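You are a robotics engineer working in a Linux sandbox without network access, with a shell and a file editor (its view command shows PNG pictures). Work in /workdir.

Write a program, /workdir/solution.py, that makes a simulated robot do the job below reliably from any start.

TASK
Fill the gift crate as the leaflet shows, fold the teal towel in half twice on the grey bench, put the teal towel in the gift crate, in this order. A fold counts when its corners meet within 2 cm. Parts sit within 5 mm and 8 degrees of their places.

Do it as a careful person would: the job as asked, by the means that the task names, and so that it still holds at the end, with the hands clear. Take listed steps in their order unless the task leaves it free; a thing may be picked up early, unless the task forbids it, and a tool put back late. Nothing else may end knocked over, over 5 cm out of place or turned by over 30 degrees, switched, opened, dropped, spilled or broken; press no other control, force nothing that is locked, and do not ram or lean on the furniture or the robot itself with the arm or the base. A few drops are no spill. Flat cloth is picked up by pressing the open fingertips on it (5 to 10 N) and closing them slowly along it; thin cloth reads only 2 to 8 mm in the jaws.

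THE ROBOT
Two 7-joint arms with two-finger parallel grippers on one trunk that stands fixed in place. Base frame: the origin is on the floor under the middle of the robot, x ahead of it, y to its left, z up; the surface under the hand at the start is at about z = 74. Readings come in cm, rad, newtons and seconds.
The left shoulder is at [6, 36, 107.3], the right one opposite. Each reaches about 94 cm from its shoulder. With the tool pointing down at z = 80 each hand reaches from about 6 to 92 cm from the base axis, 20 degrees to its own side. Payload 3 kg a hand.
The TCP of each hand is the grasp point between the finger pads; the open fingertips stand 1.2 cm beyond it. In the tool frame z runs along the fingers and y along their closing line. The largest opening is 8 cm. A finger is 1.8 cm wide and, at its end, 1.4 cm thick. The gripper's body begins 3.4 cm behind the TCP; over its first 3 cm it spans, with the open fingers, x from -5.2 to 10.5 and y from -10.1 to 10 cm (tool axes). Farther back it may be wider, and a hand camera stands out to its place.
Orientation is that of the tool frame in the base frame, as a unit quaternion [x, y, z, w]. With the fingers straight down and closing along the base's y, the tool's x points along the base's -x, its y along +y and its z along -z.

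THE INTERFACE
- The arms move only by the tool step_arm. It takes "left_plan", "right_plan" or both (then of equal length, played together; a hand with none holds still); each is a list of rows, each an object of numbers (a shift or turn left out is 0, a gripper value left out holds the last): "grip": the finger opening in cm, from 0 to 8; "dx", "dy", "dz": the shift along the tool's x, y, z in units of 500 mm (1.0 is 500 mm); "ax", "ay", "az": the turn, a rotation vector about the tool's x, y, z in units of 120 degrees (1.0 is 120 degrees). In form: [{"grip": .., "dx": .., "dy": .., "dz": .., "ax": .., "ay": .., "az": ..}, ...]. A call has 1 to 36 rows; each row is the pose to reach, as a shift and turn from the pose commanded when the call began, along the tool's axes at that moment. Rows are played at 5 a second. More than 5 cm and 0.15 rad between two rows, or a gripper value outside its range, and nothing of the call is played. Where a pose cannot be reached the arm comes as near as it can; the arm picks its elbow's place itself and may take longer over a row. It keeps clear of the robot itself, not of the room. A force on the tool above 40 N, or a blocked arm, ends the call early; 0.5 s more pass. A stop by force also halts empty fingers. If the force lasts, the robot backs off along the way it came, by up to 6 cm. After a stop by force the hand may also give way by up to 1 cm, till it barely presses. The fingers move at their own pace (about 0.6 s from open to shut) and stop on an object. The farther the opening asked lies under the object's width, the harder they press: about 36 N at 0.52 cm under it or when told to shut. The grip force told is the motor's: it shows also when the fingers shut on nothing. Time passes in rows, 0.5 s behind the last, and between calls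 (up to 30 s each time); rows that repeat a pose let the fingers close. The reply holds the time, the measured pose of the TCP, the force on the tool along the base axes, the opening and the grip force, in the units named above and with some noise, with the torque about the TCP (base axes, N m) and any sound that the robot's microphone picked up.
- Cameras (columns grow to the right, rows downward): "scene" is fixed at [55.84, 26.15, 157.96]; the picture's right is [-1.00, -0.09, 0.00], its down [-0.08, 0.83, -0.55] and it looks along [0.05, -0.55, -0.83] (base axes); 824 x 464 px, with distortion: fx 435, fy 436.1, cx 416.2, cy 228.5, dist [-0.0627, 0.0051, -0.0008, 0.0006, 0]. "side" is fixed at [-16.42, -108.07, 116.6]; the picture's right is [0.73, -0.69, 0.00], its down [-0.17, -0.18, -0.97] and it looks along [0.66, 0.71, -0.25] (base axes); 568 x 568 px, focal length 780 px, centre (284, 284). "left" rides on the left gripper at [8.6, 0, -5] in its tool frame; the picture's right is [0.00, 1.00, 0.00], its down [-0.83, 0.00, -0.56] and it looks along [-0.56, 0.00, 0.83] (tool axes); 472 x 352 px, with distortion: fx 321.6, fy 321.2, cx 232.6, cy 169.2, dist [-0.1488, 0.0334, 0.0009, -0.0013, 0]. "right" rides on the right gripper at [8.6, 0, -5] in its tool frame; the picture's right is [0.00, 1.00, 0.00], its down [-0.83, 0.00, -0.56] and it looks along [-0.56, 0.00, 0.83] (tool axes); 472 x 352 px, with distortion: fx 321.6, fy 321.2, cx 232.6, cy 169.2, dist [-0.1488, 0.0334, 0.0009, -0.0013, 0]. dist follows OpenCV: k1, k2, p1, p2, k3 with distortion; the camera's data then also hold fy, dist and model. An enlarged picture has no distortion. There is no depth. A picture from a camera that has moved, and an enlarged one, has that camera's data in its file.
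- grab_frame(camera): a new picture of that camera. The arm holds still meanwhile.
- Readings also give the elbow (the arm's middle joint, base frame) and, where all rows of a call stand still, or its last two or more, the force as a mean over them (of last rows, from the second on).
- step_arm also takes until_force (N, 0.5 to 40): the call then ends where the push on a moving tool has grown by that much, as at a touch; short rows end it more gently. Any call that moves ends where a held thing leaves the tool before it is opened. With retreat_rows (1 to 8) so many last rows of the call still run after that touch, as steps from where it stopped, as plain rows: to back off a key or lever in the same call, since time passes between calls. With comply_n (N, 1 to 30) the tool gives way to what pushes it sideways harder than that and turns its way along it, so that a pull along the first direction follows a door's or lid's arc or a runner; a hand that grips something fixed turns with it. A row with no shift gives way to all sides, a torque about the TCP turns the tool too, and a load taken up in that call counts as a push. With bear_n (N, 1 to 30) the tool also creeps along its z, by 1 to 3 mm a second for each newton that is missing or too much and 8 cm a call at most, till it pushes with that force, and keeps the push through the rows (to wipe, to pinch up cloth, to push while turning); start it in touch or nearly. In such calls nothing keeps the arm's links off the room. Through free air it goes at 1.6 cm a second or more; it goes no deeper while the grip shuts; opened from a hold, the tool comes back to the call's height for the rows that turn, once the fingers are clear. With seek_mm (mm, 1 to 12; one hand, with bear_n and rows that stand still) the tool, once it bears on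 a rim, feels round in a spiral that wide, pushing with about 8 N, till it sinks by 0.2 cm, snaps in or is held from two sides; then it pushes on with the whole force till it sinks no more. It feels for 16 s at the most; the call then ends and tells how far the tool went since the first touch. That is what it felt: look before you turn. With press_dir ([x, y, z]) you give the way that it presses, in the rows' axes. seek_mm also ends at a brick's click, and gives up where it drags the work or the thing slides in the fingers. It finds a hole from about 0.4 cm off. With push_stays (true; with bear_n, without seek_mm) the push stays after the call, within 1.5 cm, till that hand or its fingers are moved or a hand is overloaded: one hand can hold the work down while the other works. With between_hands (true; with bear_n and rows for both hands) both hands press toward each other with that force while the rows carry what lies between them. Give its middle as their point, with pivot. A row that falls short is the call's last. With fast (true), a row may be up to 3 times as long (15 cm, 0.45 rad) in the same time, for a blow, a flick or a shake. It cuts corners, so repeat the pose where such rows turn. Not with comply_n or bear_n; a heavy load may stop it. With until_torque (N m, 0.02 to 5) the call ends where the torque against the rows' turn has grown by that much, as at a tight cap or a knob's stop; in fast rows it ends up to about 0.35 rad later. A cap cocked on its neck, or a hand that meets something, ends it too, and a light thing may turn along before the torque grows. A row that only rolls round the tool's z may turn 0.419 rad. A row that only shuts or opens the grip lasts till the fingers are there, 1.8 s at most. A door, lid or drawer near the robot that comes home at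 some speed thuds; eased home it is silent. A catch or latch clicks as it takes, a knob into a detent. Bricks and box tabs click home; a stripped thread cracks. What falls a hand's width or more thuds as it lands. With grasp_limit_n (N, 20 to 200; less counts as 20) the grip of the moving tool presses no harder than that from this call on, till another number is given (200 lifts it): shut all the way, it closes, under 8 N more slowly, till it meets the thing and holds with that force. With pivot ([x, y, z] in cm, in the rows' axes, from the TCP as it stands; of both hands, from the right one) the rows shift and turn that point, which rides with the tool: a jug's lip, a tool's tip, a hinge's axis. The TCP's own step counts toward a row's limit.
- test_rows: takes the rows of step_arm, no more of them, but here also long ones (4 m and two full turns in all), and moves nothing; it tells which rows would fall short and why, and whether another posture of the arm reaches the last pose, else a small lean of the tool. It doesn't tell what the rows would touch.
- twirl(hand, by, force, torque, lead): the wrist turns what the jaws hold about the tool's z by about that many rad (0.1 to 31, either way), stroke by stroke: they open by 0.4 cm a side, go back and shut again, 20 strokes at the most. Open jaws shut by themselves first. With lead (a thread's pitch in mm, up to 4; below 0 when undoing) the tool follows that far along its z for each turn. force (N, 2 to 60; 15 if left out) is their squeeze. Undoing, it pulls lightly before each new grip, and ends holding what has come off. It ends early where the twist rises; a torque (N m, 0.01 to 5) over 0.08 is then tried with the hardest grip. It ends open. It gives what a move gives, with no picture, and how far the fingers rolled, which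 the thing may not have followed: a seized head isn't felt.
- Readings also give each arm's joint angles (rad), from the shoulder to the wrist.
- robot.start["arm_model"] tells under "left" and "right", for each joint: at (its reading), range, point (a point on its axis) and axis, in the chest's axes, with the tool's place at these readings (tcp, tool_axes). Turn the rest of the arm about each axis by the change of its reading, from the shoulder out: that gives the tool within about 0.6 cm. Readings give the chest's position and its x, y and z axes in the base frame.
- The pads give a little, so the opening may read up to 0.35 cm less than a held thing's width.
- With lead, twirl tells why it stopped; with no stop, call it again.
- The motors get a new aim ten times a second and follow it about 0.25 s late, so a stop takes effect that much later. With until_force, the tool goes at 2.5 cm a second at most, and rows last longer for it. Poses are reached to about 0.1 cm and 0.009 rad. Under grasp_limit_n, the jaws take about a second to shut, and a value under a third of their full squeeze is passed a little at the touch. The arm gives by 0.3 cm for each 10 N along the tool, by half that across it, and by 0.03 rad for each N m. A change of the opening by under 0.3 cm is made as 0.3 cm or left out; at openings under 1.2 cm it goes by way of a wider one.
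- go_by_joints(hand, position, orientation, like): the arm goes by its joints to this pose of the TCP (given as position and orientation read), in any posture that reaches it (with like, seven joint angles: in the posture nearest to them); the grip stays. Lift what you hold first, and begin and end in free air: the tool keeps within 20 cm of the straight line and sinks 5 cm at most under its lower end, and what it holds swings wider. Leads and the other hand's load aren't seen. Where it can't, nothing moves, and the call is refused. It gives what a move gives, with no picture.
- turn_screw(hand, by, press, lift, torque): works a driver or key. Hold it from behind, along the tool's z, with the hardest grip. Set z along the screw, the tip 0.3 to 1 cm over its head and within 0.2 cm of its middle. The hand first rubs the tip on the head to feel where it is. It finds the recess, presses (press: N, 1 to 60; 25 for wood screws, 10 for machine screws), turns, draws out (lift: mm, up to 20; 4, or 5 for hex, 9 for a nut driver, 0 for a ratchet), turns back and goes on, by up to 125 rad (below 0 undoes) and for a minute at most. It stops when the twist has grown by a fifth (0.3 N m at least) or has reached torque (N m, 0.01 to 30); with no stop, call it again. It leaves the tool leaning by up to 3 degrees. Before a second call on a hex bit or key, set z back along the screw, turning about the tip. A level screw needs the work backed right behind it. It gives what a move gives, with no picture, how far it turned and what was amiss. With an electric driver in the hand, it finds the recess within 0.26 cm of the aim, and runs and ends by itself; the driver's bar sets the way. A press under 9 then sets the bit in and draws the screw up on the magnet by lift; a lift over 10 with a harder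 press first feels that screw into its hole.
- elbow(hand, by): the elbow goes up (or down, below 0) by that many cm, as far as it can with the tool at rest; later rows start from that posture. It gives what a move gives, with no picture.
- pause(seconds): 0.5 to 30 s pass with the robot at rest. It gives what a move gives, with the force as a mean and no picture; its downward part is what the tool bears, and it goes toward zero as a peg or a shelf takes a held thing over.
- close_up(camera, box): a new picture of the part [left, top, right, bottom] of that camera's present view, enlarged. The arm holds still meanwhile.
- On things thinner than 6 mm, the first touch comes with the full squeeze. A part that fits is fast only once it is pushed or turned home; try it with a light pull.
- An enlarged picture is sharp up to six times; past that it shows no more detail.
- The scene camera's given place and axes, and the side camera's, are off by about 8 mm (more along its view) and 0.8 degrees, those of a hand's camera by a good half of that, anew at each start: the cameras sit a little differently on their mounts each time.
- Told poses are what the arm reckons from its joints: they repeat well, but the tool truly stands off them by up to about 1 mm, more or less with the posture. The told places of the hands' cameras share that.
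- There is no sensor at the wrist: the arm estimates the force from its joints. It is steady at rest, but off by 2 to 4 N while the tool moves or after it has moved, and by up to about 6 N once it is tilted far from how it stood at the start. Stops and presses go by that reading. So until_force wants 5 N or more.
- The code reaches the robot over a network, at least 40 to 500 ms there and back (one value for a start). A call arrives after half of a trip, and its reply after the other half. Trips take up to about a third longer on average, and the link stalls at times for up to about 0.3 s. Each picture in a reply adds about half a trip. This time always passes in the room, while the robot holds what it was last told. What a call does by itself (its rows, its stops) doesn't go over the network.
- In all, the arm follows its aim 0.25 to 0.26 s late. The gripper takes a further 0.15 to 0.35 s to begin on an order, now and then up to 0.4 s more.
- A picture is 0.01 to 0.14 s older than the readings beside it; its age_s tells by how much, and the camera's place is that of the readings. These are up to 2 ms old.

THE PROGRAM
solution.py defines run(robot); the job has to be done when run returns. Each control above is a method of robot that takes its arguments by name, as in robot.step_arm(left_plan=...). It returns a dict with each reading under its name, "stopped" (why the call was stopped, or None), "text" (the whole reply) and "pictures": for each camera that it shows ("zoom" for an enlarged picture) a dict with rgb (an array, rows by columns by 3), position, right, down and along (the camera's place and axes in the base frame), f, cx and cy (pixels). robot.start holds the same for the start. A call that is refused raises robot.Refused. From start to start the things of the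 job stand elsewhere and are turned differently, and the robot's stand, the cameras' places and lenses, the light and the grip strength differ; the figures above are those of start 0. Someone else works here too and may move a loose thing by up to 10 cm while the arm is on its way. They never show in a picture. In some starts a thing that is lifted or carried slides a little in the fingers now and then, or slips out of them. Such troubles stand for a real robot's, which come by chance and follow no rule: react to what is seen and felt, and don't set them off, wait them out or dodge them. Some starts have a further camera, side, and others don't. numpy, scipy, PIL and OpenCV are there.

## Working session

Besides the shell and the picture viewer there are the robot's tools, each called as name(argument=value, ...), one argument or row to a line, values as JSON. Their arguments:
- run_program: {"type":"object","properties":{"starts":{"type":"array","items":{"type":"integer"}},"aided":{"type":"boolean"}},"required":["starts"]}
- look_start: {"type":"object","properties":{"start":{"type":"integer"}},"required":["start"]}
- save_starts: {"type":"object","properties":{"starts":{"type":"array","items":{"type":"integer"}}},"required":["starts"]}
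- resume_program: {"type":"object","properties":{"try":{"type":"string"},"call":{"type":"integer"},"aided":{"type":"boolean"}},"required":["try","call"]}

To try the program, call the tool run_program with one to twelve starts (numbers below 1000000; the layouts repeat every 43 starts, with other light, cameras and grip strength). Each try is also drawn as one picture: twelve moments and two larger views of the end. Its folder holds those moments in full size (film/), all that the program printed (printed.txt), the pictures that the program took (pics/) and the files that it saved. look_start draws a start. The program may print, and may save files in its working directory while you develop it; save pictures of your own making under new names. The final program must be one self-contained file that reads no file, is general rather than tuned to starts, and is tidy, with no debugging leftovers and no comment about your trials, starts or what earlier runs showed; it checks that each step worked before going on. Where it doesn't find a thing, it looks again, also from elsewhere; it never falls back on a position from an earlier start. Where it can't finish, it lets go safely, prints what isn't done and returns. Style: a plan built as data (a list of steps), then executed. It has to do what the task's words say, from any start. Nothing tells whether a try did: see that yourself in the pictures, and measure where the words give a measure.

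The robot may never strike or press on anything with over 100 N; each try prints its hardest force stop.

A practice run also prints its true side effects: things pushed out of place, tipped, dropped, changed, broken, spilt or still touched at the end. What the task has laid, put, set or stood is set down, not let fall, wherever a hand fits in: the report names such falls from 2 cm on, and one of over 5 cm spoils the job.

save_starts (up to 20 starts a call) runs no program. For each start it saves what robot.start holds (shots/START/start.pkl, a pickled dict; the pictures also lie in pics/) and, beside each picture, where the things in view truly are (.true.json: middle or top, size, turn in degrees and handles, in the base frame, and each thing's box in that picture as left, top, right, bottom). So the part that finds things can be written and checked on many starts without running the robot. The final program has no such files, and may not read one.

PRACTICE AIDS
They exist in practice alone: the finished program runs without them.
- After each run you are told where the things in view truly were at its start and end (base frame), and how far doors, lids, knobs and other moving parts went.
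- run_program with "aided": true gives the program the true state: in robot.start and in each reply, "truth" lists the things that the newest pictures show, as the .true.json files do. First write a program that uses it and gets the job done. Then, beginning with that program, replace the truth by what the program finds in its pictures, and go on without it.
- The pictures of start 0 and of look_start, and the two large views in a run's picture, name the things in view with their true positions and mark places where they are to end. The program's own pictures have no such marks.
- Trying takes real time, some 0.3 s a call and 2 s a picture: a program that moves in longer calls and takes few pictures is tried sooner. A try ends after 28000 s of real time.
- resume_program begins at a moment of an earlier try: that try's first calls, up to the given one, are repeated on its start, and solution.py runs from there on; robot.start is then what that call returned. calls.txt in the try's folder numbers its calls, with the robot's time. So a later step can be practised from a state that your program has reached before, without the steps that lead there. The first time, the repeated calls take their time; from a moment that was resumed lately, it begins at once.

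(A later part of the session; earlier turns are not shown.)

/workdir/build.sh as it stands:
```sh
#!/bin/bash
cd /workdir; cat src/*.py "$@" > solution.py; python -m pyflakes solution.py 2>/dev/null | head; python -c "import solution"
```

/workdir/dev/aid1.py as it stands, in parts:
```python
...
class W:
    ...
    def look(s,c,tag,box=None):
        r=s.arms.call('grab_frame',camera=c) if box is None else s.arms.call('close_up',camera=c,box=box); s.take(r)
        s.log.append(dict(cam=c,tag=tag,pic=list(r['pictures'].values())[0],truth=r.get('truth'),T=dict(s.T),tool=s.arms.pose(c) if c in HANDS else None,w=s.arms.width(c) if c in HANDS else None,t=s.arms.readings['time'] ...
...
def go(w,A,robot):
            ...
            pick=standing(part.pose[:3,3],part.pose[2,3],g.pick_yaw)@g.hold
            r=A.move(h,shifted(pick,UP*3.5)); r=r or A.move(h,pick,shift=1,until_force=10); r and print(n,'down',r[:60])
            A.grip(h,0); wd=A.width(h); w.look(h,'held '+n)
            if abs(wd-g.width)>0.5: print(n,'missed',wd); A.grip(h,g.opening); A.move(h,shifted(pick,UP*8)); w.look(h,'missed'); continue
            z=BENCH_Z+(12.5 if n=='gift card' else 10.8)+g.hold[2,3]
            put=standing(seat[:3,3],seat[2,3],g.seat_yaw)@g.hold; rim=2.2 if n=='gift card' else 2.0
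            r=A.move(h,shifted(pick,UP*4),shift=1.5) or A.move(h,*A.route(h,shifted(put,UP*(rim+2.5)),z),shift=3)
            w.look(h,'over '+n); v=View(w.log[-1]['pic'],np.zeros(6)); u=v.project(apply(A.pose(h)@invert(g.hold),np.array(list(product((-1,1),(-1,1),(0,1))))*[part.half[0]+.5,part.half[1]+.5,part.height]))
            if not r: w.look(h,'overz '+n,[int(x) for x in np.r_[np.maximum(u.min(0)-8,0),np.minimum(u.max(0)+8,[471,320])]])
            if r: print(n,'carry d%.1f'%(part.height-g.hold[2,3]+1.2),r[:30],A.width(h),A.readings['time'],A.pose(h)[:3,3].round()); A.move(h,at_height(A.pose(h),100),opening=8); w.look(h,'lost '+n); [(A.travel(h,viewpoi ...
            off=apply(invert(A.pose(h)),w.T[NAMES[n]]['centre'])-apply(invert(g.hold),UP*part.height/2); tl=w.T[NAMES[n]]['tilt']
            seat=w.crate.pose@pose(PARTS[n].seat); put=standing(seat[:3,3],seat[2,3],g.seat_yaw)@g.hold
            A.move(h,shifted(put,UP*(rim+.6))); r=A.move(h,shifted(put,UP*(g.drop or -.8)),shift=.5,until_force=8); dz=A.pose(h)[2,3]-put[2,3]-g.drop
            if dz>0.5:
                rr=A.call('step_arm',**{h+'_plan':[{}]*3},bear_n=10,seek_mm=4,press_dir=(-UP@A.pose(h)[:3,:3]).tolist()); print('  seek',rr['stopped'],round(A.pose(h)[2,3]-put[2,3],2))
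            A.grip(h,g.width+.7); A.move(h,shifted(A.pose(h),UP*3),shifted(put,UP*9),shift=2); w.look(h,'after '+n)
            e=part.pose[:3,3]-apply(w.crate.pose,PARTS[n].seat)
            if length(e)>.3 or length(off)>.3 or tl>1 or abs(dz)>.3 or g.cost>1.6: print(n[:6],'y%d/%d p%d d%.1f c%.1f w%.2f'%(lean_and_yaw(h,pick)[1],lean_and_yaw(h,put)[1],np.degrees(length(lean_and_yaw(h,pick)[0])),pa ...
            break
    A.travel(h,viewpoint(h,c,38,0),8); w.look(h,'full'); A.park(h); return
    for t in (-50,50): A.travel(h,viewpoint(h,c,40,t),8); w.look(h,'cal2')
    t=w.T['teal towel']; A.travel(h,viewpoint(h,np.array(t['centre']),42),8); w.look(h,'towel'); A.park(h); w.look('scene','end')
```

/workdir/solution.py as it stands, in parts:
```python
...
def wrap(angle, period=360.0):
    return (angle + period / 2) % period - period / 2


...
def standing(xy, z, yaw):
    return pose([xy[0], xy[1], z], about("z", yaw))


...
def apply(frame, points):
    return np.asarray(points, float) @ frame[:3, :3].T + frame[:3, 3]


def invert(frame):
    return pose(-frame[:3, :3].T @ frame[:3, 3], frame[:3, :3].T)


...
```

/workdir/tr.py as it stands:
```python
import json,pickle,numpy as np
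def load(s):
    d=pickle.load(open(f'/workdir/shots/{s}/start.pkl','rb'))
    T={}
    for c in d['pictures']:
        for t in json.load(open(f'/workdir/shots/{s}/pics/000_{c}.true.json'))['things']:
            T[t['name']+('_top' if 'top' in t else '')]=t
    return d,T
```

run_program(
  starts=[0,11,33,36,42,2,4,5,6,7],
  aided=true,
)

```text
start 0: the program crashed; ended at 38 s after 25 calls; force stops 0; side effects: gs card is still touched; picture: runs/027_start0/film.png
truly, at the start (base frame, cm): gift crate middle [63.9, -24.0, 76.5], turned -94.0 degrees; small shampoo bottle middle [67.9, -47.7, 78.8], turned -90.0 degrees; small body wash bottle middle [73.6, -44.5, 78.8], turned -90.0 degrees; small lotion bottle middle [67.9, -41.3, 78.8], turned -90.0 degrees; hand cream jar middle [51.2, -41.8, 76.6], turned -90.0 degrees; guest soap carton middle [62.2, -44.5, 77.5], turned -90.0 degrees; lip balm middle [56.9, -46.6, 77.7], turned -167.0 degrees; scent roller middle [57.0, -40.3, 78.4], turned -90.0 degrees; nail brush carton middle [58.1, -53.3, 76.6], turned 151.0 degrees; gift card middle [78.9, -44.5, 78.9], turned -90.0 degrees; teal towel middle [64.5, 0.4, 76.1], its own corners [[57.9, -1.8, 77.0], [63.5, 4.5, 74.2], [56.6, 4.3, 74.3], [73.5, -10.3, 74.3]], 25% lying open; grey bench top [83.5, -38.5, 74.0], turned -90.0 degrees; gift crate top [57.4, -23.5, 74.6], turned -94.0 degrees; toiletries holder middle [64.1, -44.5, 75.7], turned -90.0 degrees
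truly, at the end (base frame, cm): gift crate middle [63.9, -24.0, 76.5], turned -94.0 degrees; small shampoo bottle middle [67.9, -47.6, 78.8], turned -90.0 degrees; small body wash bottle middle [73.6, -44.4, 78.8], turned -90.0 degrees; small lotion bottle middle [67.9, -41.2, 78.8], turned -90.0 degrees; hand cream jar middle [51.2, -41.8, 76.6], turned -90.0 degrees; guest soap carton middle [62.2, -44.5, 77.5], turned -90.0 degrees; lip balm middle [56.9, -46.6, 77.7], turned -167.0 degrees; scent roller middle [57.0, -40.3, 78.4], turned -90.0 degrees; nail brush carton middle [58.1, -53.3, 76.6], turned 151.0 degrees; gift card middle [80.5, -25.0, 86.1], turned -94.0 degrees; teal towel middle [64.5, 0.4, 76.1], its own corners [[57.9, -1.8, 77.0], [63.5, 4.5, 74.2], [56.6, 4.3, 74.3], [73.5, -10.3, 74.3]], 25% lying open; grey bench top [83.5, -38.5, 74.0], turned -90.0 degrees; gift crate top [57.4, -23.5, 74.6], turned -94.0 degrees; gift set leaflet middle [98.8, -30.1, 87.3], turned -100.0 degrees; toiletries holder middle [64.1, -44.4, 75.7], turned -90.0 degrees
Traceback (most recent call last):
  File "solution.py", line 731, in run
    try: go(w,A,robot)
         ~~^^^^^^^^^^^
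  File "solution.py", line 757, in go
    w.look(h,'over '+n); v=View(w.log[-1]['pic'],np.zeros(6)); u=v.project(apply(A.pose(h)@invert(g.hold),np.array(list(product((-1,1),(-1,1),(0,1))))*[part.half[0]+.5,part.half[1]+.5,part.height]))
                           ~~~~^^^^^^^^^^^^^^^^^^^^^^^^^^^^^^
TypeError: View.__init__() missing 2 required positional arguments: 'tool' and 'opening'

start 11: the program crashed; ended at 31 s after 25 calls; force stops 0; side effects: gs card is still touched; picture: runs/027_start11/film.png
truly, at the start (base frame, cm): gift crate middle [60.1, -19.5, 76.5], turned -90.0 degrees; small shampoo bottle middle [62.9, -42.7, 78.8], turned -90.0 degrees; small body wash bottle middle [68.6, -39.5, 78.8], turned -90.0 degrees; small lotion bottle middle [62.9, -36.3, 78.8], turned -90.0 degrees; hand cream jar middle [40.1, -37.6, 76.2], turned -62.0 degrees; guest soap carton middle [57.2, -39.5, 77.5], turned -90.0 degrees; lip balm middle [52.0, -41.2, 77.7], turned 98.0 degrees; scent roller middle [52.0, -35.3, 78.4], turned -90.0 degrees; nail brush carton middle [46.3, -47.9, 76.6], turned -13.0 degrees; gift card middle [73.9, -39.5, 78.9], turned -90.0 degrees; teal towel middle [59.9, 5.2, 76.1], its own corners [[54.9, -0.2, 75.9], [56.9, 8.3, 74.2], [52.3, 4.7, 74.3], [72.3, -1.6, 74.4]], 24% lying open; grey bench top [78.5, -33.5, 74.0], turned -90.0 degrees; gift crate top [53.6, -19.5, 74.6], turned -90.0 degrees; toiletries holder middle [59.1, -39.5, 75.7], turned -90.0 degrees
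truly, at the end (base frame, cm): gift crate middle [60.1, -19.5, 76.5], turned -90.0 degrees; small shampoo bottle middle [62.9, -42.7, 78.8], turned -90.0 degrees; small body wash bottle middle [68.6, -39.5, 78.8], turned -90.0 degrees; small lotion bottle middle [62.9, -36.3, 78.8], turned -90.0 degrees; hand cream jar middle [40.1, -37.6, 76.2], turned -62.0 degrees; guest soap carton middle [57.2, -39.5, 77.5], turned -90.0 degrees; lip balm middle [52.0, -41.2, 77.7], turned 98.0 degrees; scent roller middle [52.0, -35.3, 78.4], turned -90.0 degrees; nail brush carton middle [46.3, -47.9, 76.6], turned -13.0 degrees; gift card middle [76.8, -19.5, 86.0], turned -90.0 degrees; teal towel middle [59.9, 5.2, 76.1], its own corners [[54.9, -0.2, 75.9], [56.9, 8.3, 74.2], [52.3, 4.7, 74.3], [72.3, -1.6, 74.4]], 24% lying open; grey bench top [78.5, -33.5, 74.0], turned -90.0 degrees; gift crate top [53.6, -19.5, 74.6], turned -90.0 degrees; gift set leaflet middle [95.5, -31.5, 87.3], turned -84.0 degrees; toiletries holder middle [59.1, -39.5, 75.7], turned -90.0 degrees
Traceback (most recent call last):
  File "solution.py", line 731, in run
    try: go(w,A,robot)
         ~~^^^^^^^^^^^
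  File "solution.py", line 757, in go
    w.look(h,'over '+n); v=View(w.log[-1]['pic'],np.zeros(6)); u=v.project(apply(A.pose(h)@invert(g.hold),np.array(list(product((-1,1),(-1,1),(0,1))))*[part.half[0]+.5,part.half[1]+.5,part.height]))
                           ~~~~^^^^^^^^^^^^^^^^^^^^^^^^^^^^^^
TypeError: View.__init__() missing 2 required positional arguments: 'tool' and 'opening'

start 33: the program crashed; ended at 30 s after 25 calls; force stops 0; side effects: gs card is still touched; picture: runs/027_start33/film.png
truly, at the start (base frame, cm): gift crate middle [67.1, 32.4, 76.5], turned -46.0 degrees; small shampoo bottle middle [85.3, 17.8, 78.8], turned -45.0 degrees; small body wash bottle middle [87.0, 24.1, 78.8], turned -45.0 degrees; small lotion bottle middle [80.8, 22.3, 78.8], turned -45.0 degrees; hand cream jar middle [69.3, 10.2, 76.6], turned -45.0 degrees; guest soap carton middle [79.0, 16.1, 77.5], turned -45.0 degrees; lip balm middle [76.3, 1.1, 77.3], turned -177.0 degrees; scent roller middle [72.3, 15.3, 78.4], turned -45.0 degrees; nail brush carton middle [77.1, 10.6, 77.0], turned -45.0 degrees; gift card middle [90.8, 27.9, 78.9], turned -45.0 degrees; teal towel middle [51.4, 52.1, 76.2], its own corners [[49.8, 45.1, 75.8], [47.8, 53.0, 74.2], [44.2, 48.1, 74.3], [65.3, 53.9, 74.3]], 24% lying open; grey bench top [89.8, 35.4, 74.0], turned -45.0 degrees; gift crate top [62.4, 27.9, 74.6], turned -46.0 degrees
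truly, at the end (base frame, cm): gift crate middle [67.1, 32.4, 76.5], turned -46.0 degrees; small shampoo bottle middle [85.3, 17.8, 78.8], turned -45.0 degrees; small body wash bottle middle [87.0, 24.1, 78.8], turned -45.0 degrees; small lotion bottle middle [80.8, 22.3, 78.8], turned -45.0 degrees; hand cream jar middle [69.3, 10.2, 76.6], turned -45.0 degrees; guest soap carton middle [79.0, 16.1, 77.5], turned -45.0 degrees; lip balm middle [76.3, 1.1, 77.3], turned -177.0 degrees; scent roller middle [72.3, 15.3, 78.4], turned -45.0 degrees; nail brush carton middle [77.1, 10.6, 77.0], turned -45.0 degrees; gift card middle [79.0, 43.9, 86.1], turned -46.0 degrees; teal towel middle [51.4, 52.1, 76.2], its own corners [[49.8, 45.1, 75.8], [47.8, 53.0, 74.2], [44.2, 48.1, 74.3], [65.3, 53.9, 74.3]], 24% lying open; grey bench top [89.8, 35.4, 74.0], turned -45.0 degrees; gift crate top [62.4, 27.9, 74.6], turned -46.0 degrees; gift set leaflet middle [98.2, 47.8, 87.3], turned -43.0 degrees; toiletries holder middle [80.3, 17.4, 75.7], turned -45.0 degrees
Traceback (most recent call last):
  File "solution.py", line 731, in run
    try: go(w,A,robot)
         ~~^^^^^^^^^^^
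  File "solution.py", line 757, in go
    w.look(h,'over '+n); v=View(w.log[-1]['pic'],np.zeros(6)); u=v.project(apply(A.pose(h)@invert(g.hold),np.array(list(product((-1,1),(-1,1),(0,1))))*[part.half[0]+.5,part.half[1]+.5,part.height]))
                           ~~~~^^^^^^^^^^^^^^^^^^^^^^^^^^^^^^
TypeError: View.__init__() missing 2 required positional arguments: 'tool' and 'opening'

start 36: the program crashed; ended at 41 s after 25 calls; force stops 0; side effects: gs card is still touched; picture: runs/027_start36/film.png
truly, at the start (base frame, cm): gift crate middle [60.7, -24.1, 76.5], turned -86.0 degrees; small shampoo bottle middle [62.9, -47.7, 78.8], turned -90.0 degrees; small body wash bottle middle [68.6, -44.5, 78.8], turned -90.0 degrees; small lotion bottle middle [62.9, -41.3, 78.8], turned -90.0 degrees; hand cream jar middle [46.2, -41.8, 76.6], turned -90.0 degrees; guest soap carton middle [57.2, -44.5, 77.5], turned -90.0 degrees; lip balm middle [41.2, -48.5, 77.3], turned 83.0 degrees; scent roller middle [52.0, -40.3, 78.4], turned -90.0 degrees; nail brush carton middle [47.6, -51.7, 76.6], turned 173.0 degrees; gift card middle [73.9, -44.5, 78.9], turned -90.0 degrees; teal towel middle [64.5, 3.7, 76.3], its own corners [[58.9, -5.4, 75.2], [62.1, 7.9, 74.3], [57.6, 5.1, 74.3], [75.2, -4.9, 74.3]], 24% lying open; grey bench top [78.5, -38.5, 74.0], turned -90.0 degrees; gift crate top [54.2, -24.5, 74.6], turned -86.0 degrees; toiletries holder middle [59.0, -44.5, 75.7], turned -90.0 degrees
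truly, at the end (base frame, cm): gift crate middle [60.7, -24.1, 76.5], turned -86.0 degrees; small shampoo bottle middle [62.9, -47.7, 78.8], turned -90.0 degrees; small body wash bottle middle [68.6, -44.5, 78.8], turned -90.0 degrees; small lotion bottle middle [62.9, -41.3, 78.8], turned -90.0 degrees; hand cream jar middle [46.2, -41.8, 76.6], turned -90.0 degrees; guest soap carton middle [57.2, -44.5, 77.5], turned -90.0 degrees; lip balm middle [41.2, -48.5, 77.3], turned 83.0 degrees; scent roller middle [52.0, -40.3, 78.4], turned -90.0 degrees; nail brush carton middle [47.6, -51.7, 76.6], turned 173.0 degrees; gift card middle [77.2, -22.9, 86.1], turned -86.0 degrees; teal towel middle [64.5, 3.7, 76.3], its own corners [[58.9, -5.4, 75.2], [62.1, 7.9, 74.3], [57.6, 5.1, 74.3], [75.2, -4.9, 74.3]], 24% lying open; grey bench top [78.5, -38.5, 74.0], turned -90.0 degrees; gift crate top [54.2, -24.5, 74.6], turned -86.0 degrees; gift set leaflet middle [94.2, -36.2, 87.3], turned -92.0 degrees; toiletries holder middle [59.0, -44.5, 75.7], turned -90.0 degrees
Traceback (most recent call last):
  File "solution.py", line 731, in run
    try: go(w,A,robot)
         ~~^^^^^^^^^^^
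  File "solution.py", line 757, in go
    w.look(h,'over '+n); v=View(w.log[-1]['pic'],np.zeros(6)); u=v.project(apply(A.pose(h)@invert(g.hold),np.array(list(product((-1,1),(-1,1),(0,1))))*[part.half[0]+.5,part.half[1]+.5,part.height]))
                           ~~~~^^^^^^^^^^^^^^^^^^^^^^^^^^^^^^
TypeError: View.__init__() missing 2 required positional arguments: 'tool' and 'opening'

start 42: the program crashed; ended at 30 s after 25 calls; force stops 0; side effects: gs card is still touched; picture: runs/027_start42/film.png
truly, at the start (base frame, cm): gift crate middle [48.4, -18.6, 76.5], turned -94.0 degrees; small shampoo bottle middle [52.9, -42.7, 78.8], turned -90.0 degrees; small body wash bottle middle [58.6, -39.5, 78.8], turned -90.0 degrees; small lotion bottle middle [52.9, -36.3, 78.8], turned -90.0 degrees; hand cream jar middle [36.2, -36.8, 76.6], turned -90.0 degrees; guest soap carton middle [47.2, -39.5, 77.5], turned -90.0 degrees; lip balm middle [36.2, -43.5, 77.7], turned -90.0 degrees; scent roller middle [42.0, -35.3, 78.4], turned -90.0 degrees; nail brush carton middle [46.4, -48.5, 76.6], turned -90.0 degrees; gift card middle [63.9, -39.5, 78.9], turned -90.0 degrees; teal towel middle [44.4, 12.4, 76.3], its own corners [[37.7, 9.5, 76.5], [42.9, 16.8, 74.3], [37.3, 14.5, 74.3], [54.5, 3.1, 74.3]], 24% lying open; grey bench top [68.5, -33.5, 74.0], turned -90.0 degrees; gift crate top [41.9, -18.1, 74.6], turned -94.0 degrees; toiletries holder middle [49.0, -39.5, 75.7], turned -90.0 degrees; gift set leaflet middle [80.0, -24.0, 87.3], turned -87.0 degrees
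truly, at the end (base frame, cm): gift crate middle [48.4, -18.6, 76.5], turned -94.0 degrees; small shampoo bottle middle [52.9, -42.7, 78.8], turned -90.0 degrees; small body wash bottle middle [58.6, -39.5, 78.8], turned -90.0 degrees; small lotion bottle middle [52.9, -36.3, 78.8], turned -90.0 degrees; hand cream jar middle [36.2, -36.8, 76.6], turned -90.0 degrees; guest soap carton middle [47.2, -39.5, 77.5], turned -90.0 degrees; lip balm middle [36.2, -43.5, 77.7], turned -90.0 degrees; scent roller middle [42.0, -35.3, 78.4], turned -90.0 degrees; nail brush carton middle [46.4, -48.5, 76.6], turned -90.0 degrees; gift card middle [64.9, -19.7, 86.2], turned -94.0 degrees; teal towel middle [44.4, 12.4, 76.3], its own corners [[37.7, 9.5, 76.5], [42.9, 16.8, 74.3], [37.3, 14.5, 74.3], [54.5, 3.1, 74.3]], 24% lying open; grey bench top [68.5, -33.5, 74.0], turned -90.0 degrees; gift crate top [41.9, -18.1, 74.6], turned -94.0 degrees; gift set leaflet middle [80.0, -24.0, 87.3], turned -87.0 degrees; toiletries holder middle [49.1, -39.5, 75.7], turned -90.0 degrees
Traceback (most recent call last):
  File "solution.py", line 731, in run
    try: go(w,A,robot)
         ~~^^^^^^^^^^^
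  File "solution.py", line 757, in go
    w.look(h,'over '+n); v=View(w.log[-1]['pic'],np.zeros(6)); u=v.project(apply(A.pose(h)@invert(g.hold),np.array(list(product((-1,1),(-1,1),(0,1))))*[part.half[0]+.5,part.half[1]+.5,part.height]))
                           ~~~~^^^^^^^^^^^^^^^^^^^^^^^^^^^^^^
TypeError: View.__init__() missing 2 required positional arguments: 'tool' and 'opening'

start 2: the program crashed; ended at 30 s after 25 calls; force stops 0; side effects: gs card is still touched; picture: runs/027_start2/film.png
truly, at the start (base frame, cm): gift crate middle [58.1, -19.9, 76.5], turned -91.0 degrees; small shampoo bottle middle [62.9, -42.7, 78.8], turned -90.0 degrees; small body wash bottle middle [68.6, -39.5, 78.8], turned -90.0 degrees; small lotion bottle middle [62.9, -36.3, 78.8], turned -90.0 degrees; hand cream jar middle [46.2, -36.8, 76.6], turned -90.0 degrees; guest soap carton middle [57.2, -39.5, 77.5], turned -90.0 degrees; lip balm middle [41.8, -46.5, 77.3], turned 54.0 degrees; scent roller middle [52.0, -35.3, 78.4], turned -90.0 degrees; nail brush carton middle [52.0, -42.0, 77.0], turned -90.0 degrees; gift card middle [73.9, -39.5, 78.9], turned -90.0 degrees; teal towel middle [61.8, 7.8, 76.2], its own corners [[57.5, 2.0, 75.7], [58.7, 10.1, 74.2], [54.0, 7.7, 74.3], [75.6, 3.9, 74.4]], 24% lying open; grey bench top [78.5, -33.5, 74.0], turned -90.0 degrees; gift crate top [51.6, -19.7, 74.6], turned -91.0 degrees; toiletries holder middle [59.1, -39.5, 75.7], turned -90.0 degrees; gift set leaflet middle [90.5, -22.4, 87.3], turned -96.0 degrees
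truly, at the end (base frame, cm): gift crate middle [58.1, -19.9, 76.5], turned -91.0 degrees; small shampoo bottle middle [62.9, -42.7, 78.8], turned -90.0 degrees; small body wash bottle middle [68.6, -39.5, 78.8], turned -90.0 degrees; small lotion bottle middle [62.9, -36.3, 78.8], turned -90.0 degrees; hand cream jar middle [46.2, -36.8, 76.6], turned -90.0 degrees; guest soap carton middle [57.2, -39.5, 77.5], turned -90.0 degrees; lip balm middle [41.8, -46.5, 77.3], turned 54.0 degrees; scent roller middle [52.0, -35.3, 78.4], turned -90.0 degrees; nail brush carton middle [52.0, -42.0, 77.0], turned -90.0 degrees; gift card middle [74.7, -20.2, 86.0], turned -91.0 degrees; teal towel middle [61.8, 7.8, 76.2], its own corners [[57.5, 2.0, 75.7], [58.7, 10.1, 74.2], [54.0, 7.7, 74.3], [75.6, 3.9, 74.4]], 24% lying open; grey bench top [78.5, -33.5, 74.0], turned -90.0 degrees; gift crate top [51.6, -19.7, 74.6], turned -91.0 degrees; gift set leaflet middle [90.5, -22.4, 87.3], turned -96.0 degrees; toiletries holder middle [59.1, -39.5, 75.7], turned -90.0 degrees
Traceback (most recent call last):
  File "solution.py", line 731, in run
    try: go(w,A,robot)
         ~~^^^^^^^^^^^
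  File "solution.py", line 757, in go
    w.look(h,'over '+n); v=View(w.log[-1]['pic'],np.zeros(6)); u=v.project(apply(A.pose(h)@invert(g.hold),np.array(list(product((-1,1),(-1,1),(0,1))))*[part.half[0]+.5,part.half[1]+.5,part.height]))
                           ~~~~^^^^^^^^^^^^^^^^^^^^^^^^^^^^^^
TypeError: View.__init__() missing 2 required positional arguments: 'tool' and 'opening'

start 4: the program crashed; ended at 30 s after 25 calls; force stops 0; side effects: gs card is still touched; picture: runs/027_start4/film.png
truly, at the start (base frame, cm): gift crate middle [65.6, -15.5, 76.5], turned -89.0 degrees; small shampoo bottle middle [67.9, -37.7, 78.8], turned -90.0 degrees; small body wash bottle middle [73.6, -34.5, 78.8], turned -90.0 degrees; small lotion bottle middle [67.9, -31.3, 78.8], turned -90.0 degrees; hand cream jar middle [51.2, -31.8, 76.6], turned -90.0 degrees; guest soap carton middle [62.2, -34.5, 77.5], turned -90.0 degrees; lip balm middle [61.7, -43.1, 77.3], turned 137.0 degrees; scent roller middle [57.0, -30.3, 78.4], turned -90.0 degrees; nail brush carton middle [57.0, -37.0, 77.0], turned -90.0 degrees; gift card middle [78.9, -34.5, 78.9], turned -90.0 degrees; teal towel middle [62.9, 13.9, 76.4], its own corners [[55.1, 8.0, 74.6], [60.6, 17.4, 74.3], [56.6, 14.3, 74.3], [72.8, 8.2, 74.3]], 21% lying open; grey bench top [83.5, -28.5, 74.0], turned -90.0 degrees; gift crate top [59.1, -15.6, 74.6], turned -89.0 degrees; toiletries holder middle [64.1, -34.5, 75.7], turned -90.0 degrees
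truly, at the end (base frame, cm): gift crate middle [65.6, -15.5, 76.5], turned -89.0 degrees; small shampoo bottle middle [67.9, -37.7, 78.8], turned -90.0 degrees; small body wash bottle middle [73.6, -34.5, 78.8], turned -90.0 degrees; small lotion bottle middle [67.9, -31.3, 78.8], turned -90.0 degrees; hand cream jar middle [51.2, -31.8, 76.6], turned -90.0 degrees; guest soap carton middle [62.2, -34.5, 77.5], turned -90.0 degrees; lip balm middle [61.7, -43.1, 77.3], turned 137.0 degrees; scent roller middle [57.0, -30.3, 78.4], turned -90.0 degrees; nail brush carton middle [57.0, -37.0, 77.0], turned -90.0 degrees; gift card middle [82.3, -15.3, 86.0], turned -89.0 degrees; teal towel middle [62.9, 13.9, 76.4], its own corners [[55.1, 8.0, 74.6], [60.6, 17.4, 74.3], [56.6, 14.3, 74.3], [72.8, 8.2, 74.3]], 21% lying open; grey bench top [83.5, -28.5, 74.0], turned -90.0 degrees; gift crate top [59.1, -15.6, 74.6], turned -89.0 degrees; gift set leaflet middle [99.0, -15.3, 87.3], turned -90.0 degrees; toiletries holder middle [64.1, -34.5, 75.7], turned -90.0 degrees
Traceback (most recent call last):
  File "solution.py", line 731, in run
    try: go(w,A,robot)
         ~~^^^^^^^^^^^
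  File "solution.py", line 757, in go
    w.look(h,'over '+n); v=View(w.log[-1]['pic'],np.zeros(6)); u=v.project(apply(A.pose(h)@invert(g.hold),np.array(list(product((-1,1),(-1,1),(0,1))))*[part.half[0]+.5,part.half[1]+.5,part.height]))
                           ~~~~^^^^^^^^^^^^^^^^^^^^^^^^^^^^^^
TypeError: View.__init__() missing 2 required positional arguments: 'tool' and 'opening'

start 5: the program crashed; ended at 33 s after 25 calls; force stops 0; side effects: gs card is still touched; picture: runs/027_start5/film.png
truly, at the start (base frame, cm): gift crate middle [70.1, -20.6, 76.5], turned -91.0 degrees; small shampoo bottle middle [72.8, -43.4, 78.8], turned -91.0 degrees; small body wash bottle middle [78.5, -40.2, 78.8], turned -91.0 degrees; small lotion bottle middle [72.9, -37.0, 78.8], turned -91.0 degrees; hand cream jar middle [56.2, -37.3, 76.6], turned -91.0 degrees; guest soap carton middle [67.1, -40.1, 77.5], turned -91.0 degrees; lip balm middle [56.1, -44.0, 77.7], turned -91.0 degrees; scent roller middle [62.0, -35.8, 78.4], turned -91.0 degrees; nail brush carton middle [61.9, -42.5, 77.0], turned -91.0 degrees; gift card middle [83.8, -40.3, 78.9], turned -91.0 degrees; teal towel middle [67.3, 7.5, 76.1], its own corners [[61.4, 3.4, 76.0], [64.8, 10.5, 74.2], [59.9, 9.2, 74.5], [79.4, -0.2, 74.4]], 23% lying open; grey bench top [88.5, -33.5, 74.0], turned -90.0 degrees; gift crate top [63.6, -20.5, 74.6], turned -91.0 degrees
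truly, at the end (base frame, cm): gift crate middle [70.1, -20.6, 76.5], turned -91.0 degrees; small shampoo bottle middle [72.8, -43.4, 78.8], turned -91.0 degrees; small body wash bottle middle [78.5, -40.2, 78.8], turned -91.0 degrees; small lotion bottle middle [72.9, -37.0, 78.8], turned -91.0 degrees; hand cream jar middle [56.2, -37.3, 76.6], turned -91.0 degrees; guest soap carton middle [67.1, -40.1, 77.5], turned -91.0 degrees; lip balm middle [56.1, -44.0, 77.7], turned -91.0 degrees; scent roller middle [62.0, -35.8, 78.4], turned -91.0 degrees; nail brush carton middle [61.9, -42.5, 77.0], turned -91.0 degrees; gift card middle [86.7, -20.9, 86.1], turned -91.0 degrees; teal towel middle [67.3, 7.5, 76.1], its own corners [[61.4, 3.4, 76.0], [64.8, 10.5, 74.2], [59.9, 9.2, 74.5], [79.4, -0.2, 74.4]], 23% lying open; grey bench top [88.5, -33.5, 74.0], turned -90.0 degrees; gift crate top [63.6, -20.5, 74.6], turned -91.0 degrees; gift set leaflet middle [102.0, -28.2, 87.3], turned -88.0 degrees; toiletries holder middle [69.0, -40.1, 75.7], turned -91.0 degrees
Traceback (most recent call last):
  File "solution.py", line 731, in run
    try: go(w,A,robot)
         ~~^^^^^^^^^^^
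  File "solution.py", line 757, in go
    w.look(h,'over '+n); v=View(w.log[-1]['pic'],np.zeros(6)); u=v.project(apply(A.pose(h)@invert(g.hold),np.array(list(product((-1,1),(-1,1),(0,1))))*[part.half[0]+.5,part.half[1]+.5,part.height]))
                           ~~~~^^^^^^^^^^^^^^^^^^^^^^^^^^^^^^
TypeError: View.__init__() missing 2 required positional arguments: 'tool' and 'opening'

start 6: the program crashed; ended at 31 s after 25 calls; force stops 0; side effects: gs card is still touched; picture: runs/027_start6/film.png
truly, at the start (base frame, cm): gift crate middle [58.6, -20.3, 76.5], turned -93.0 degrees; small shampoo bottle middle [62.9, -42.7, 78.8], turned -90.0 degrees; small body wash bottle middle [68.6, -39.5, 78.8], turned -90.0 degrees; small lotion bottle middle [62.9, -36.3, 78.8], turned -90.0 degrees; hand cream jar middle [46.2, -36.8, 76.6], turned -90.0 degrees; guest soap carton middle [57.2, -39.5, 77.5], turned -90.0 degrees; lip balm middle [41.9, -45.3, 77.3], turned -24.0 degrees; scent roller middle [52.0, -35.3, 78.4], turned -90.0 degrees; nail brush carton middle [52.0, -42.0, 77.0], turned -90.0 degrees; gift card middle [73.9, -39.5, 78.9], turned -90.0 degrees; teal towel middle [67.3, 15.0, 76.4], its own corners [[58.6, 7.6, 74.5], [66.4, 18.8, 74.2], [60.6, 17.1, 74.3], [75.1, 4.8, 74.3]], 23% lying open; grey bench top [78.5, -33.5, 74.0], turned -90.0 degrees; gift crate top [52.1, -20.0, 74.6], turned -93.0 degrees; toiletries holder middle [59.0, -39.5, 75.7], turned -90.0 degrees
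truly, at the end (base frame, cm): gift crate middle [58.6, -20.3, 76.5], turned -93.0 degrees; small shampoo bottle middle [62.9, -42.7, 78.8], turned -90.0 degrees; small body wash bottle middle [68.6, -39.5, 78.8], turned -90.0 degrees; small lotion bottle middle [62.9, -36.3, 78.8], turned -90.0 degrees; hand cream jar middle [46.2, -36.8, 76.6], turned -90.0 degrees; guest soap carton middle [57.2, -39.5, 77.5], turned -90.0 degrees; lip balm middle [41.9, -45.3, 77.3], turned -24.0 degrees; scent roller middle [52.0, -35.3, 78.4], turned -90.0 degrees; nail brush carton middle [52.0, -42.0, 77.0], turned -90.0 degrees; gift card middle [75.2, -21.1, 86.0], turned -93.0 degrees; teal towel middle [67.3, 15.0, 76.4], its own corners [[58.6, 7.6, 74.5], [66.4, 18.8, 74.2], [60.6, 17.1, 74.3], [75.1, 4.8, 74.3]], 23% lying open; grey bench top [78.5, -33.5, 74.0], turned -90.0 degrees; gift crate top [52.1, -20.0, 74.6], turned -93.0 degrees; gift set leaflet middle [91.8, -33.8, 87.3], turned -95.0 degrees; toiletries holder middle [59.1, -39.5, 75.7], turned -90.0 degrees
Traceback (most recent call last):
  File "solution.py", line 731, in run
    try: go(w,A,robot)
         ~~^^^^^^^^^^^
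  File "solution.py", line 757, in go
    w.look(h,'over '+n); v=View(w.log[-1]['pic'],np.zeros(6)); u=v.project(apply(A.pose(h)@invert(g.hold),np.array(list(product((-1,1),(-1,1),(0,1))))*[part.half[0]+.5,part.half[1]+.5,part.height]))
                           ~~~~^^^^^^^^^^^^^^^^^^^^^^^^^^^^^^
TypeError: View.__init__() missing 2 required positional arguments: 'tool' and 'opening'

start 7: the program crashed; ended at 39 s after 25 calls; force stops 0; side effects: gs card is still touched; picture: runs/027_start7/film.png
truly, at the start (base frame, cm): gift crate middle [70.0, -25.0, 76.5], turned -92.0 degrees; small shampoo bottle middle [72.9, -47.7, 78.8], turned -90.0 degrees; small body wash bottle middle [78.6, -44.5, 78.8], turned -90.0 degrees; small lotion bottle middle [72.9, -41.3, 78.8], turned -90.0 degrees; hand cream jar middle [56.2, -41.8, 76.6], turned -90.0 degrees; guest soap carton middle [67.2, -44.5, 77.5], turned -90.0 degrees; lip balm middle [52.2, -49.6, 77.3], turned -171.0 degrees; scent roller middle [62.0, -40.3, 78.4], turned -90.0 degrees; nail brush carton middle [62.0, -47.0, 77.0], turned -90.0 degrees; gift card middle [83.9, -44.5, 78.9], turned -90.0 degrees; teal towel middle [70.4, 2.7, 76.3], its own corners [[63.2, 0.7, 77.1], [69.1, 7.5, 74.2], [63.1, 5.3, 74.3], [78.6, -8.0, 74.3]], 23% lying open; grey bench top [88.5, -38.5, 74.0], turned -90.0 degrees; gift crate top [63.5, -24.8, 74.6], turned -92.0 degrees; toiletries holder middle [69.1, -44.5, 75.7], turned -90.0 degrees
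truly, at the end (base frame, cm): gift crate middle [70.0, -25.0, 76.5], turned -92.0 degrees; small shampoo bottle middle [72.9, -47.7, 78.8], turned -90.0 degrees; small body wash bottle middle [78.6, -44.5, 78.8], turned -90.0 degrees; small lotion bottle middle [72.9, -41.3, 78.8], turned -90.0 degrees; hand cream jar middle [56.2, -41.8, 76.6], turned -90.0 degrees; guest soap carton middle [67.2, -44.5, 77.5], turned -90.0 degrees; lip balm middle [52.2, -49.6, 77.3], turned -171.0 degrees; scent roller middle [62.0, -40.3, 78.4], turned -90.0 degrees; nail brush carton middle [62.0, -47.0, 77.0], turned -90.0 degrees; gift card middle [86.7, -25.5, 86.2], turned -92.0 degrees; teal towel middle [70.4, 2.7, 76.3], its own corners [[63.2, 0.7, 77.1], [69.1, 7.5, 74.2], [63.1, 5.3, 74.3], [78.6, -8.0, 74.3]], 23% lying open; grey bench top [88.5, -38.5, 74.0], turned -90.0 degrees; gift crate top [63.5, -24.8, 74.6], turned -92.0 degrees; gift set leaflet middle [103.7, -35.7, 87.3], turned -91.0 degrees; toiletries holder middle [69.1, -44.5, 75.7], turned -90.0 degrees
Traceback (most recent call last):
  File "solution.py", line 731, in run
    try: go(w,A,robot)
         ~~^^^^^^^^^^^
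  File "solution.py", line 757, in go
    w.look(h,'over '+n); v=View(w.log[-1]['pic'],np.zeros(6)); u=v.project(apply(A.pose(h)@invert(g.hold),np.array(list(product((-1,1),(-1,1),(0,1))))*[part.half[0]+.5,part.half[1]+.5,part.height]))
                           ~~~~^^^^^^^^^^^^^^^^^^^^^^^^^^^^^^
TypeError: View.__init__() missing 2 required positional arguments: 'tool' and 'opening'
```

```bash
cd /workdir && python - <<'E'
s=open('dev/aid1.py').read()
L=s.split('\n'); out=[]
for l in L:
    if "w.look(h,'over '+n); v=View" in l: l="            w.look(h,'over '+n)"
    if "'overz '" in l: continue
    out.append(l)
s='\n'.join(out).replace(" or g.cost>1.6: print",": print")
open('dev/aid1.py','w').write(s)
E
./build.sh dev/aid1.py; rm -rf runs/027_*
```

```text
(no output)
```

run_program(
  starts=[0,11,33,36,42],
  aided=true,
)

```text
start 0: the program ran to its end; ended at 250 s after 149 calls; force stops 0; side effects: none; picture: runs/028_start0/film.png
truly, at the start (base frame, cm): gift crate middle [63.9, -24.0, 76.5], turned -94.0 degrees; small shampoo bottle middle [67.9, -47.7, 78.8], turned -90.0 degrees; small body wash bottle middle [73.6, -44.5, 78.8], turned -90.0 degrees; small lotion bottle middle [67.9, -41.3, 78.8], turned -90.0 degrees; hand cream jar middle [51.2, -41.8, 76.6], turned -90.0 degrees; guest soap carton middle [62.2, -44.5, 77.5], turned -90.0 degrees; lip balm middle [56.9, -46.6, 77.7], turned -167.0 degrees; scent roller middle [57.0, -40.3, 78.4], turned -90.0 degrees; nail brush carton middle [58.1, -53.3, 76.6], turned 151.0 degrees; gift card middle [78.9, -44.5, 78.9], turned -90.0 degrees; teal towel middle [64.5, 0.4, 76.1], its own corners [[57.9, -1.8, 77.0], [63.5, 4.5, 74.2], [56.6, 4.3, 74.3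], [73.5, -10.3, 74.3]], 25% lying open; grey bench top [83.5, -38.5, 74.0], turned -90.0 degrees; gift crate top [57.4, -23.5, 74.6], turned -94.0 degrees; toiletries holder middle [64.1, -44.5, 75.7], turned -90.0 degrees
truly, at the end (base frame, cm): gift crate middle [63.6, -23.6, 76.5], turned -95.0 degrees; small shampoo bottle middle [76.8, -16.5, 79.4], turned 14.0 degrees; small body wash bottle middle [76.4, -21.4, 79.4], turned -76.0 degrees; small lotion bottle middle [67.8, -41.2, 78.8], turned -96.0 degrees; hand cream jar middle [75.4, -31.9, 77.2], turned -90.0 degrees; guest soap carton middle [70.6, -17.2, 78.1], turned -95.0 degrees; lip balm middle [70.2, -22.4, 78.3], turned 163.0 degrees; scent roller middle [69.9, -26.0, 79.0], turned -31.0 degrees; nail brush carton middle [69.5, -31.2, 77.6], turned -95.0 degrees; gift card middle [80.2, -24.9, 81.3], turned -95.0 degrees; teal towel middle [64.5, 0.4, 76.1], its own corners [[57.9, -1.8, 77.0], [63.5, 4.5, 74.2], [56.6, 4.3, 74.3], [73.5, -10.3, 74.3]], 25% lying open; grey bench top [83.5, -38.5, 74.0], turned -90.0 degrees; gift crate top [57.1, -23.1, 74.6], turned -95.0 degrees
lotion bottle carry d4.2 stopped in row 4 (right hand): 0.0 79.9 [ 68. -40.  91.]
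   [67.8, -41.2, 78.8] 0
  seek None 0.51
soap c y90/85 p0 d1.2 c2.7 w2.16 off [-0.   0.   0.6] 0 dr0.0 dz0.52 [-0.1 -0.   0. ] t243

start 11: the program ran to its end; ended at 210 s after 146 calls; force stops 0; side effects: none; picture: runs/028_start11/film.png
truly, at the start (base frame, cm): gift crate middle [60.1, -19.5, 76.5], turned -90.0 degrees; small shampoo bottle middle [62.9, -42.7, 78.8], turned -90.0 degrees; small body wash bottle middle [68.6, -39.5, 78.8], turned -90.0 degrees; small lotion bottle middle [62.9, -36.3, 78.8], turned -90.0 degrees; hand cream jar middle [40.1, -37.6, 76.2], turned -62.0 degrees; guest soap carton middle [57.2, -39.5, 77.5], turned -90.0 degrees; lip balm middle [52.0, -41.2, 77.7], turned 98.0 degrees; scent roller middle [52.0, -35.3, 78.4], turned -90.0 degrees; nail brush carton middle [46.3, -47.9, 76.6], turned -13.0 degrees; gift card middle [73.9, -39.5, 78.9], turned -90.0 degrees; teal towel middle [59.9, 5.2, 76.1], its own corners [[54.9, -0.2, 75.9], [56.9, 8.3, 74.2], [52.3, 4.7, 74.3], [72.3, -1.6, 74.4]], 24% lying open; grey bench top [78.5, -33.5, 74.0], turned -90.0 degrees; gift crate top [53.6, -19.5, 74.6], turned -90.0 degrees; toiletries holder middle [59.1, -39.5, 75.7], turned -90.0 degrees
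truly, at the end (base frame, cm): gift crate middle [60.1, -19.6, 76.5], turned -90.0 degrees; small shampoo bottle middle [72.6, -11.4, 79.4], turned -15.0 degrees; small body wash bottle middle [72.6, -16.3, 79.4], turned -135.0 degrees; small lotion bottle middle [72.6, -21.2, 79.4], turned -30.0 degrees; hand cream jar middle [72.5, -26.9, 77.2], turned -47.0 degrees; guest soap carton middle [66.6, -12.5, 78.1], turned -90.0 degrees; lip balm middle [66.6, -17.8, 78.3], turned 65.0 degrees; scent roller middle [66.5, -21.4, 79.0], turned -29.0 degrees; nail brush carton middle [66.5, -26.6, 77.6], turned -90.0 degrees; gift card middle [76.7, -19.5, 81.3], turned -90.0 degrees; teal towel middle [59.9, 5.2, 76.1], its own corners [[54.9, -0.2, 75.9], [56.9, 8.3, 74.2], [52.3, 4.7, 74.3], [72.3, -1.6, 74.4]], 24% lying open; grey bench top [78.5, -33.5, 74.0], turned -90.0 degrees; gift crate top [53.6, -19.5, 74.6], turned -90.0 degrees; toiletries holder middle [59.1, -39.5, 75.7], turned -90.0 degrees
  seek None 0.75
lip ba y45/15 p0 d3.0 c0.3 w1.83 off [-0.1  0.   0.7] 1 dr0.0 dz0.78 [0.  0.1 0. ] t167

start 33: the program ran to its end; ended at 191 s after 147 calls; force stops 0; side effects: none; picture: runs/028_start33/film.png
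truly, at the start (base frame, cm): gift crate middle [67.1, 32.4, 76.5], turned -46.0 degrees; small shampoo bottle middle [85.3, 17.8, 78.8], turned -45.0 degrees; small body wash bottle middle [87.0, 24.1, 78.8], turned -45.0 degrees; small lotion bottle middle [80.8, 22.3, 78.8], turned -45.0 degrees; hand cream jar middle [69.3, 10.2, 76.6], turned -45.0 degrees; guest soap carton middle [79.0, 16.1, 77.5], turned -45.0 degrees; lip balm middle [76.3, 1.1, 77.3], turned -177.0 degrees; scent roller middle [72.3, 15.3, 78.4], turned -45.0 degrees; nail brush carton middle [77.1, 10.6, 77.0], turned -45.0 degrees; gift card middle [90.8, 27.9, 78.9], turned -45.0 degrees; teal towel middle [51.4, 52.1, 76.2], its own corners [[49.8, 45.1, 75.8], [47.8, 53.0, 74.2], [44.2, 48.1, 74.3], [65.3, 53.9, 74.3]], 24% lying open; grey bench top [89.8, 35.4, 74.0], turned -45.0 degrees; gift crate top [62.4, 27.9, 74.6], turned -46.0 degrees
truly, at the end (base frame, cm): gift crate middle [67.1, 32.4, 76.5], turned -46.0 degrees; small shampoo bottle middle [70.6, 46.9, 79.4], turned -45.0 degrees; small body wash bottle middle [73.8, 43.4, 79.4], turned -75.0 degrees; small lotion bottle middle [80.9, 22.4, 78.8], turned -52.0 degrees; hand cream jar middle [81.1, 35.8, 77.2], turned -107.0 degrees; guest soap carton middle [66.9, 42.0, 78.1], turned -46.0 degrees; lip balm middle [70.6, 38.1, 78.3], turned -117.0 degrees; scent roller middle [73.1, 35.5, 79.0], turned -105.0 degrees; nail brush carton middle [76.7, 31.8, 77.6], turned -46.0 degrees; gift card middle [79.1, 43.9, 81.3], turned -46.0 degrees; teal towel middle [51.4, 52.1, 76.2], its own corners [[49.8, 45.1, 75.8], [47.8, 53.0, 74.2], [44.2, 48.1, 74.3], [65.3, 53.9, 74.3]], 24% lying open; grey bench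 top [89.8, 35.4, 74.0], turned -45.0 degrees; gift crate top [62.5, 27.9, 74.6], turned -46.0 degrees
hand c y14/-45 p0 d1.2 c5.0 w4.22 off [ 0.1 -0.   0.7] 1 dr1.1 dz-0.01 [-0.1  0.1  0. ] t57
lotion bottle carry d4.2 stopped in row 3 (left hand):  2.15 66.6 [81. 22. 84.]
   [80.9, 22.4, 78.8] 0

start 36: the program ran to its end; ended at 266 s after 152 calls; force stops 0; side effects: none; picture: runs/028_start36/film.png
truly, at the start (base frame, cm): gift crate middle [60.7, -24.1, 76.5], turned -86.0 degrees; small shampoo bottle middle [62.9, -47.7, 78.8], turned -90.0 degrees; small body wash bottle middle [68.6, -44.5, 78.8], turned -90.0 degrees; small lotion bottle middle [62.9, -41.3, 78.8], turned -90.0 degrees; hand cream jar middle [46.2, -41.8, 76.6], turned -90.0 degrees; guest soap carton middle [57.2, -44.5, 77.5], turned -90.0 degrees; lip balm middle [41.2, -48.5, 77.3], turned 83.0 degrees; scent roller middle [52.0, -40.3, 78.4], turned -90.0 degrees; nail brush carton middle [47.6, -51.7, 76.6], turned 173.0 degrees; gift card middle [73.9, -44.5, 78.9], turned -90.0 degrees; teal towel middle [64.5, 3.7, 76.3], its own corners [[58.9, -5.4, 75.2], [62.1, 7.9, 74.3], [57.6, 5.1, 74.3], [75.2, -4.9, 74.3]], 24% lying open; grey bench top [78.5, -38.5, 74.0], turned -90.0 degrees; gift crate top [54.2, -24.5, 74.6], turned -86.0 degrees; toiletries holder middle [59.0, -44.5, 75.7], turned -90.0 degrees
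truly, at the end (base frame, cm): gift crate middle [60.7, -24.0, 76.5], turned -86.0 degrees; small shampoo bottle middle [72.5, -15.0, 79.4], turned -120.0 degrees; small body wash bottle middle [72.9, -20.0, 79.4], turned -135.0 degrees; small lotion bottle middle [73.3, -24.7, 79.4], turned -45.0 degrees; hand cream jar middle [73.8, -30.5, 78.0], turned 128.0 degrees; guest soap carton middle [58.3, -41.0, 78.7], turned -90.0 degrees; lip balm middle [67.1, -21.8, 78.3], turned 113.0 degrees; scent roller middle [67.3, -25.4, 79.0], turned -30.0 degrees; nail brush carton middle [67.6, -30.6, 77.6], turned -86.0 degrees; gift card middle [77.2, -22.9, 81.3], turned -86.0 degrees; teal towel middle [64.5, 3.7, 76.3], its own corners [[58.9, -5.4, 75.2], [62.1, 7.9, 74.3], [57.6, 5.1, 74.3], [75.2, -4.9, 74.3]], 24% lying open; grey bench top [78.5, -38.5, 74.0], turned -90.0 degrees; gift crate top [54.2, -24.4, 74.6], turned -86.0 degrees; toiletries holder middle [59.1, -44.5, 75.7], turned -90.0 degrees
hand cream jar carry d1.2 stopped in row 13 (right hand) 1.16 66.1 [ 72. -31.  89.]
   [73.9, -30.5, 78.0] 55
  seek stopped in row 3 (right hand): it sank and bears again, or is held from two sides; the commanded pose is now the measured one -0.01
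nail b y-6/94 p0 d1.9 c1.3 w1.91 off [-0.1  0.   0. ] 1 dr0.0 dz2.00 [-0.  0.  0.] t180
soap carton carry d1.5 stopped in row 6 (right hand): 0.0 245.2 [ 60. -37.  91.]
   [58.3, -41.0, 78.7] 0

start 42: the program ran to its end; ended at 195 s after 145 calls; force stops 0; side effects: none; picture: runs/028_start42/film.png
truly, at the start (base frame, cm): gift crate middle [48.4, -18.6, 76.5], turned -94.0 degrees; small shampoo bottle middle [52.9, -42.7, 78.8], turned -90.0 degrees; small body wash bottle middle [58.6, -39.5, 78.8], turned -90.0 degrees; small lotion bottle middle [52.9, -36.3, 78.8], turned -90.0 degrees; hand cream jar middle [36.2, -36.8, 76.6], turned -90.0 degrees; guest soap carton middle [47.2, -39.5, 77.5], turned -90.0 degrees; lip balm middle [36.2, -43.5, 77.7], turned -90.0 degrees; scent roller middle [42.0, -35.3, 78.4], turned -90.0 degrees; nail brush carton middle [46.4, -48.5, 76.6], turned -90.0 degrees; gift card middle [63.9, -39.5, 78.9], turned -90.0 degrees; teal towel middle [44.4, 12.4, 76.3], its own corners [[37.7, 9.5, 76.5], [42.9, 16.8, 74.3], [37.3, 14.5, 74.3], [54.5, 3.1, 74.3]], 24% lying open; grey bench top [68.5, -33.5, 74.0], turned -90.0 degrees; gift crate top [41.9, -18.1, 74.6], turned -94.0 degrees; toiletries holder middle [49.0, -39.5, 75.7], turned -90.0 degrees; gift set leaflet middle [80.0, -24.0, 87.3], turned -87.0 degrees
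truly, at the end (base frame, cm): gift crate middle [48.4, -18.6, 76.5], turned -94.0 degrees; small shampoo bottle middle [61.4, -11.5, 79.4], turned 0.0 degrees; small body wash bottle middle [61.0, -16.4, 79.4], turned -151.0 degrees; small lotion bottle middle [60.7, -21.1, 79.4], turned -30.0 degrees; hand cream jar middle [60.3, -26.9, 77.2], turned -45.0 degrees; guest soap carton middle [55.3, -12.0, 78.1], turned -94.0 degrees; lip balm middle [54.9, -17.3, 78.3], turned -75.0 degrees; scent roller middle [54.7, -21.0, 79.0], turned -30.0 degrees; nail brush carton middle [54.4, -26.2, 77.6], turned -94.0 degrees; gift card middle [64.9, -19.8, 81.3], turned -94.0 degrees; teal towel middle [44.4, 12.4, 76.3], its own corners [[37.7, 9.5, 76.5], [42.9, 16.8, 74.3], [37.3, 14.5, 74.3], [54.5, 3.1, 74.3]], 24% lying open; grey bench top [68.5, -33.5, 74.0], turned -90.0 degrees; gift crate top [41.9, -18.2, 74.6], turned -94.0 degrees; toiletries holder middle [49.1, -39.5, 75.7], turned -90.0 degrees
```

```bash
cd /workdir
python - <<'E'
from tr import *
from solution import *
import collections
R=collections.defaultdict(list)
for s in range(43):
    d,T=load(s)
    if 'gift crate' not in T: print('no crate',s); continue
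    c=T['gift crate']; by=T['grey bench_top']['yaw']+90
    F=invert(standing(c['centre'],74,by))
    for n,t in T.items():
        if 'centre' in t: R[n].append([*apply(F,t['centre'])[:2],wrap(t.get('yaw',0)+90-by)])
    R['bench'].append([*apply(F,T['grey bench_top']['top'])[:2],T['grey bench_top']['size'][1]])
for n,v in R.items(): v=np.array(v); print(n,len(v),v.min(0).round(1),v.max(0).round(1))
E
```

```text
Traceback (most recent call last):
  File "<stdin>", line 8, in <module>
KeyError: 'grey bench_top'
```

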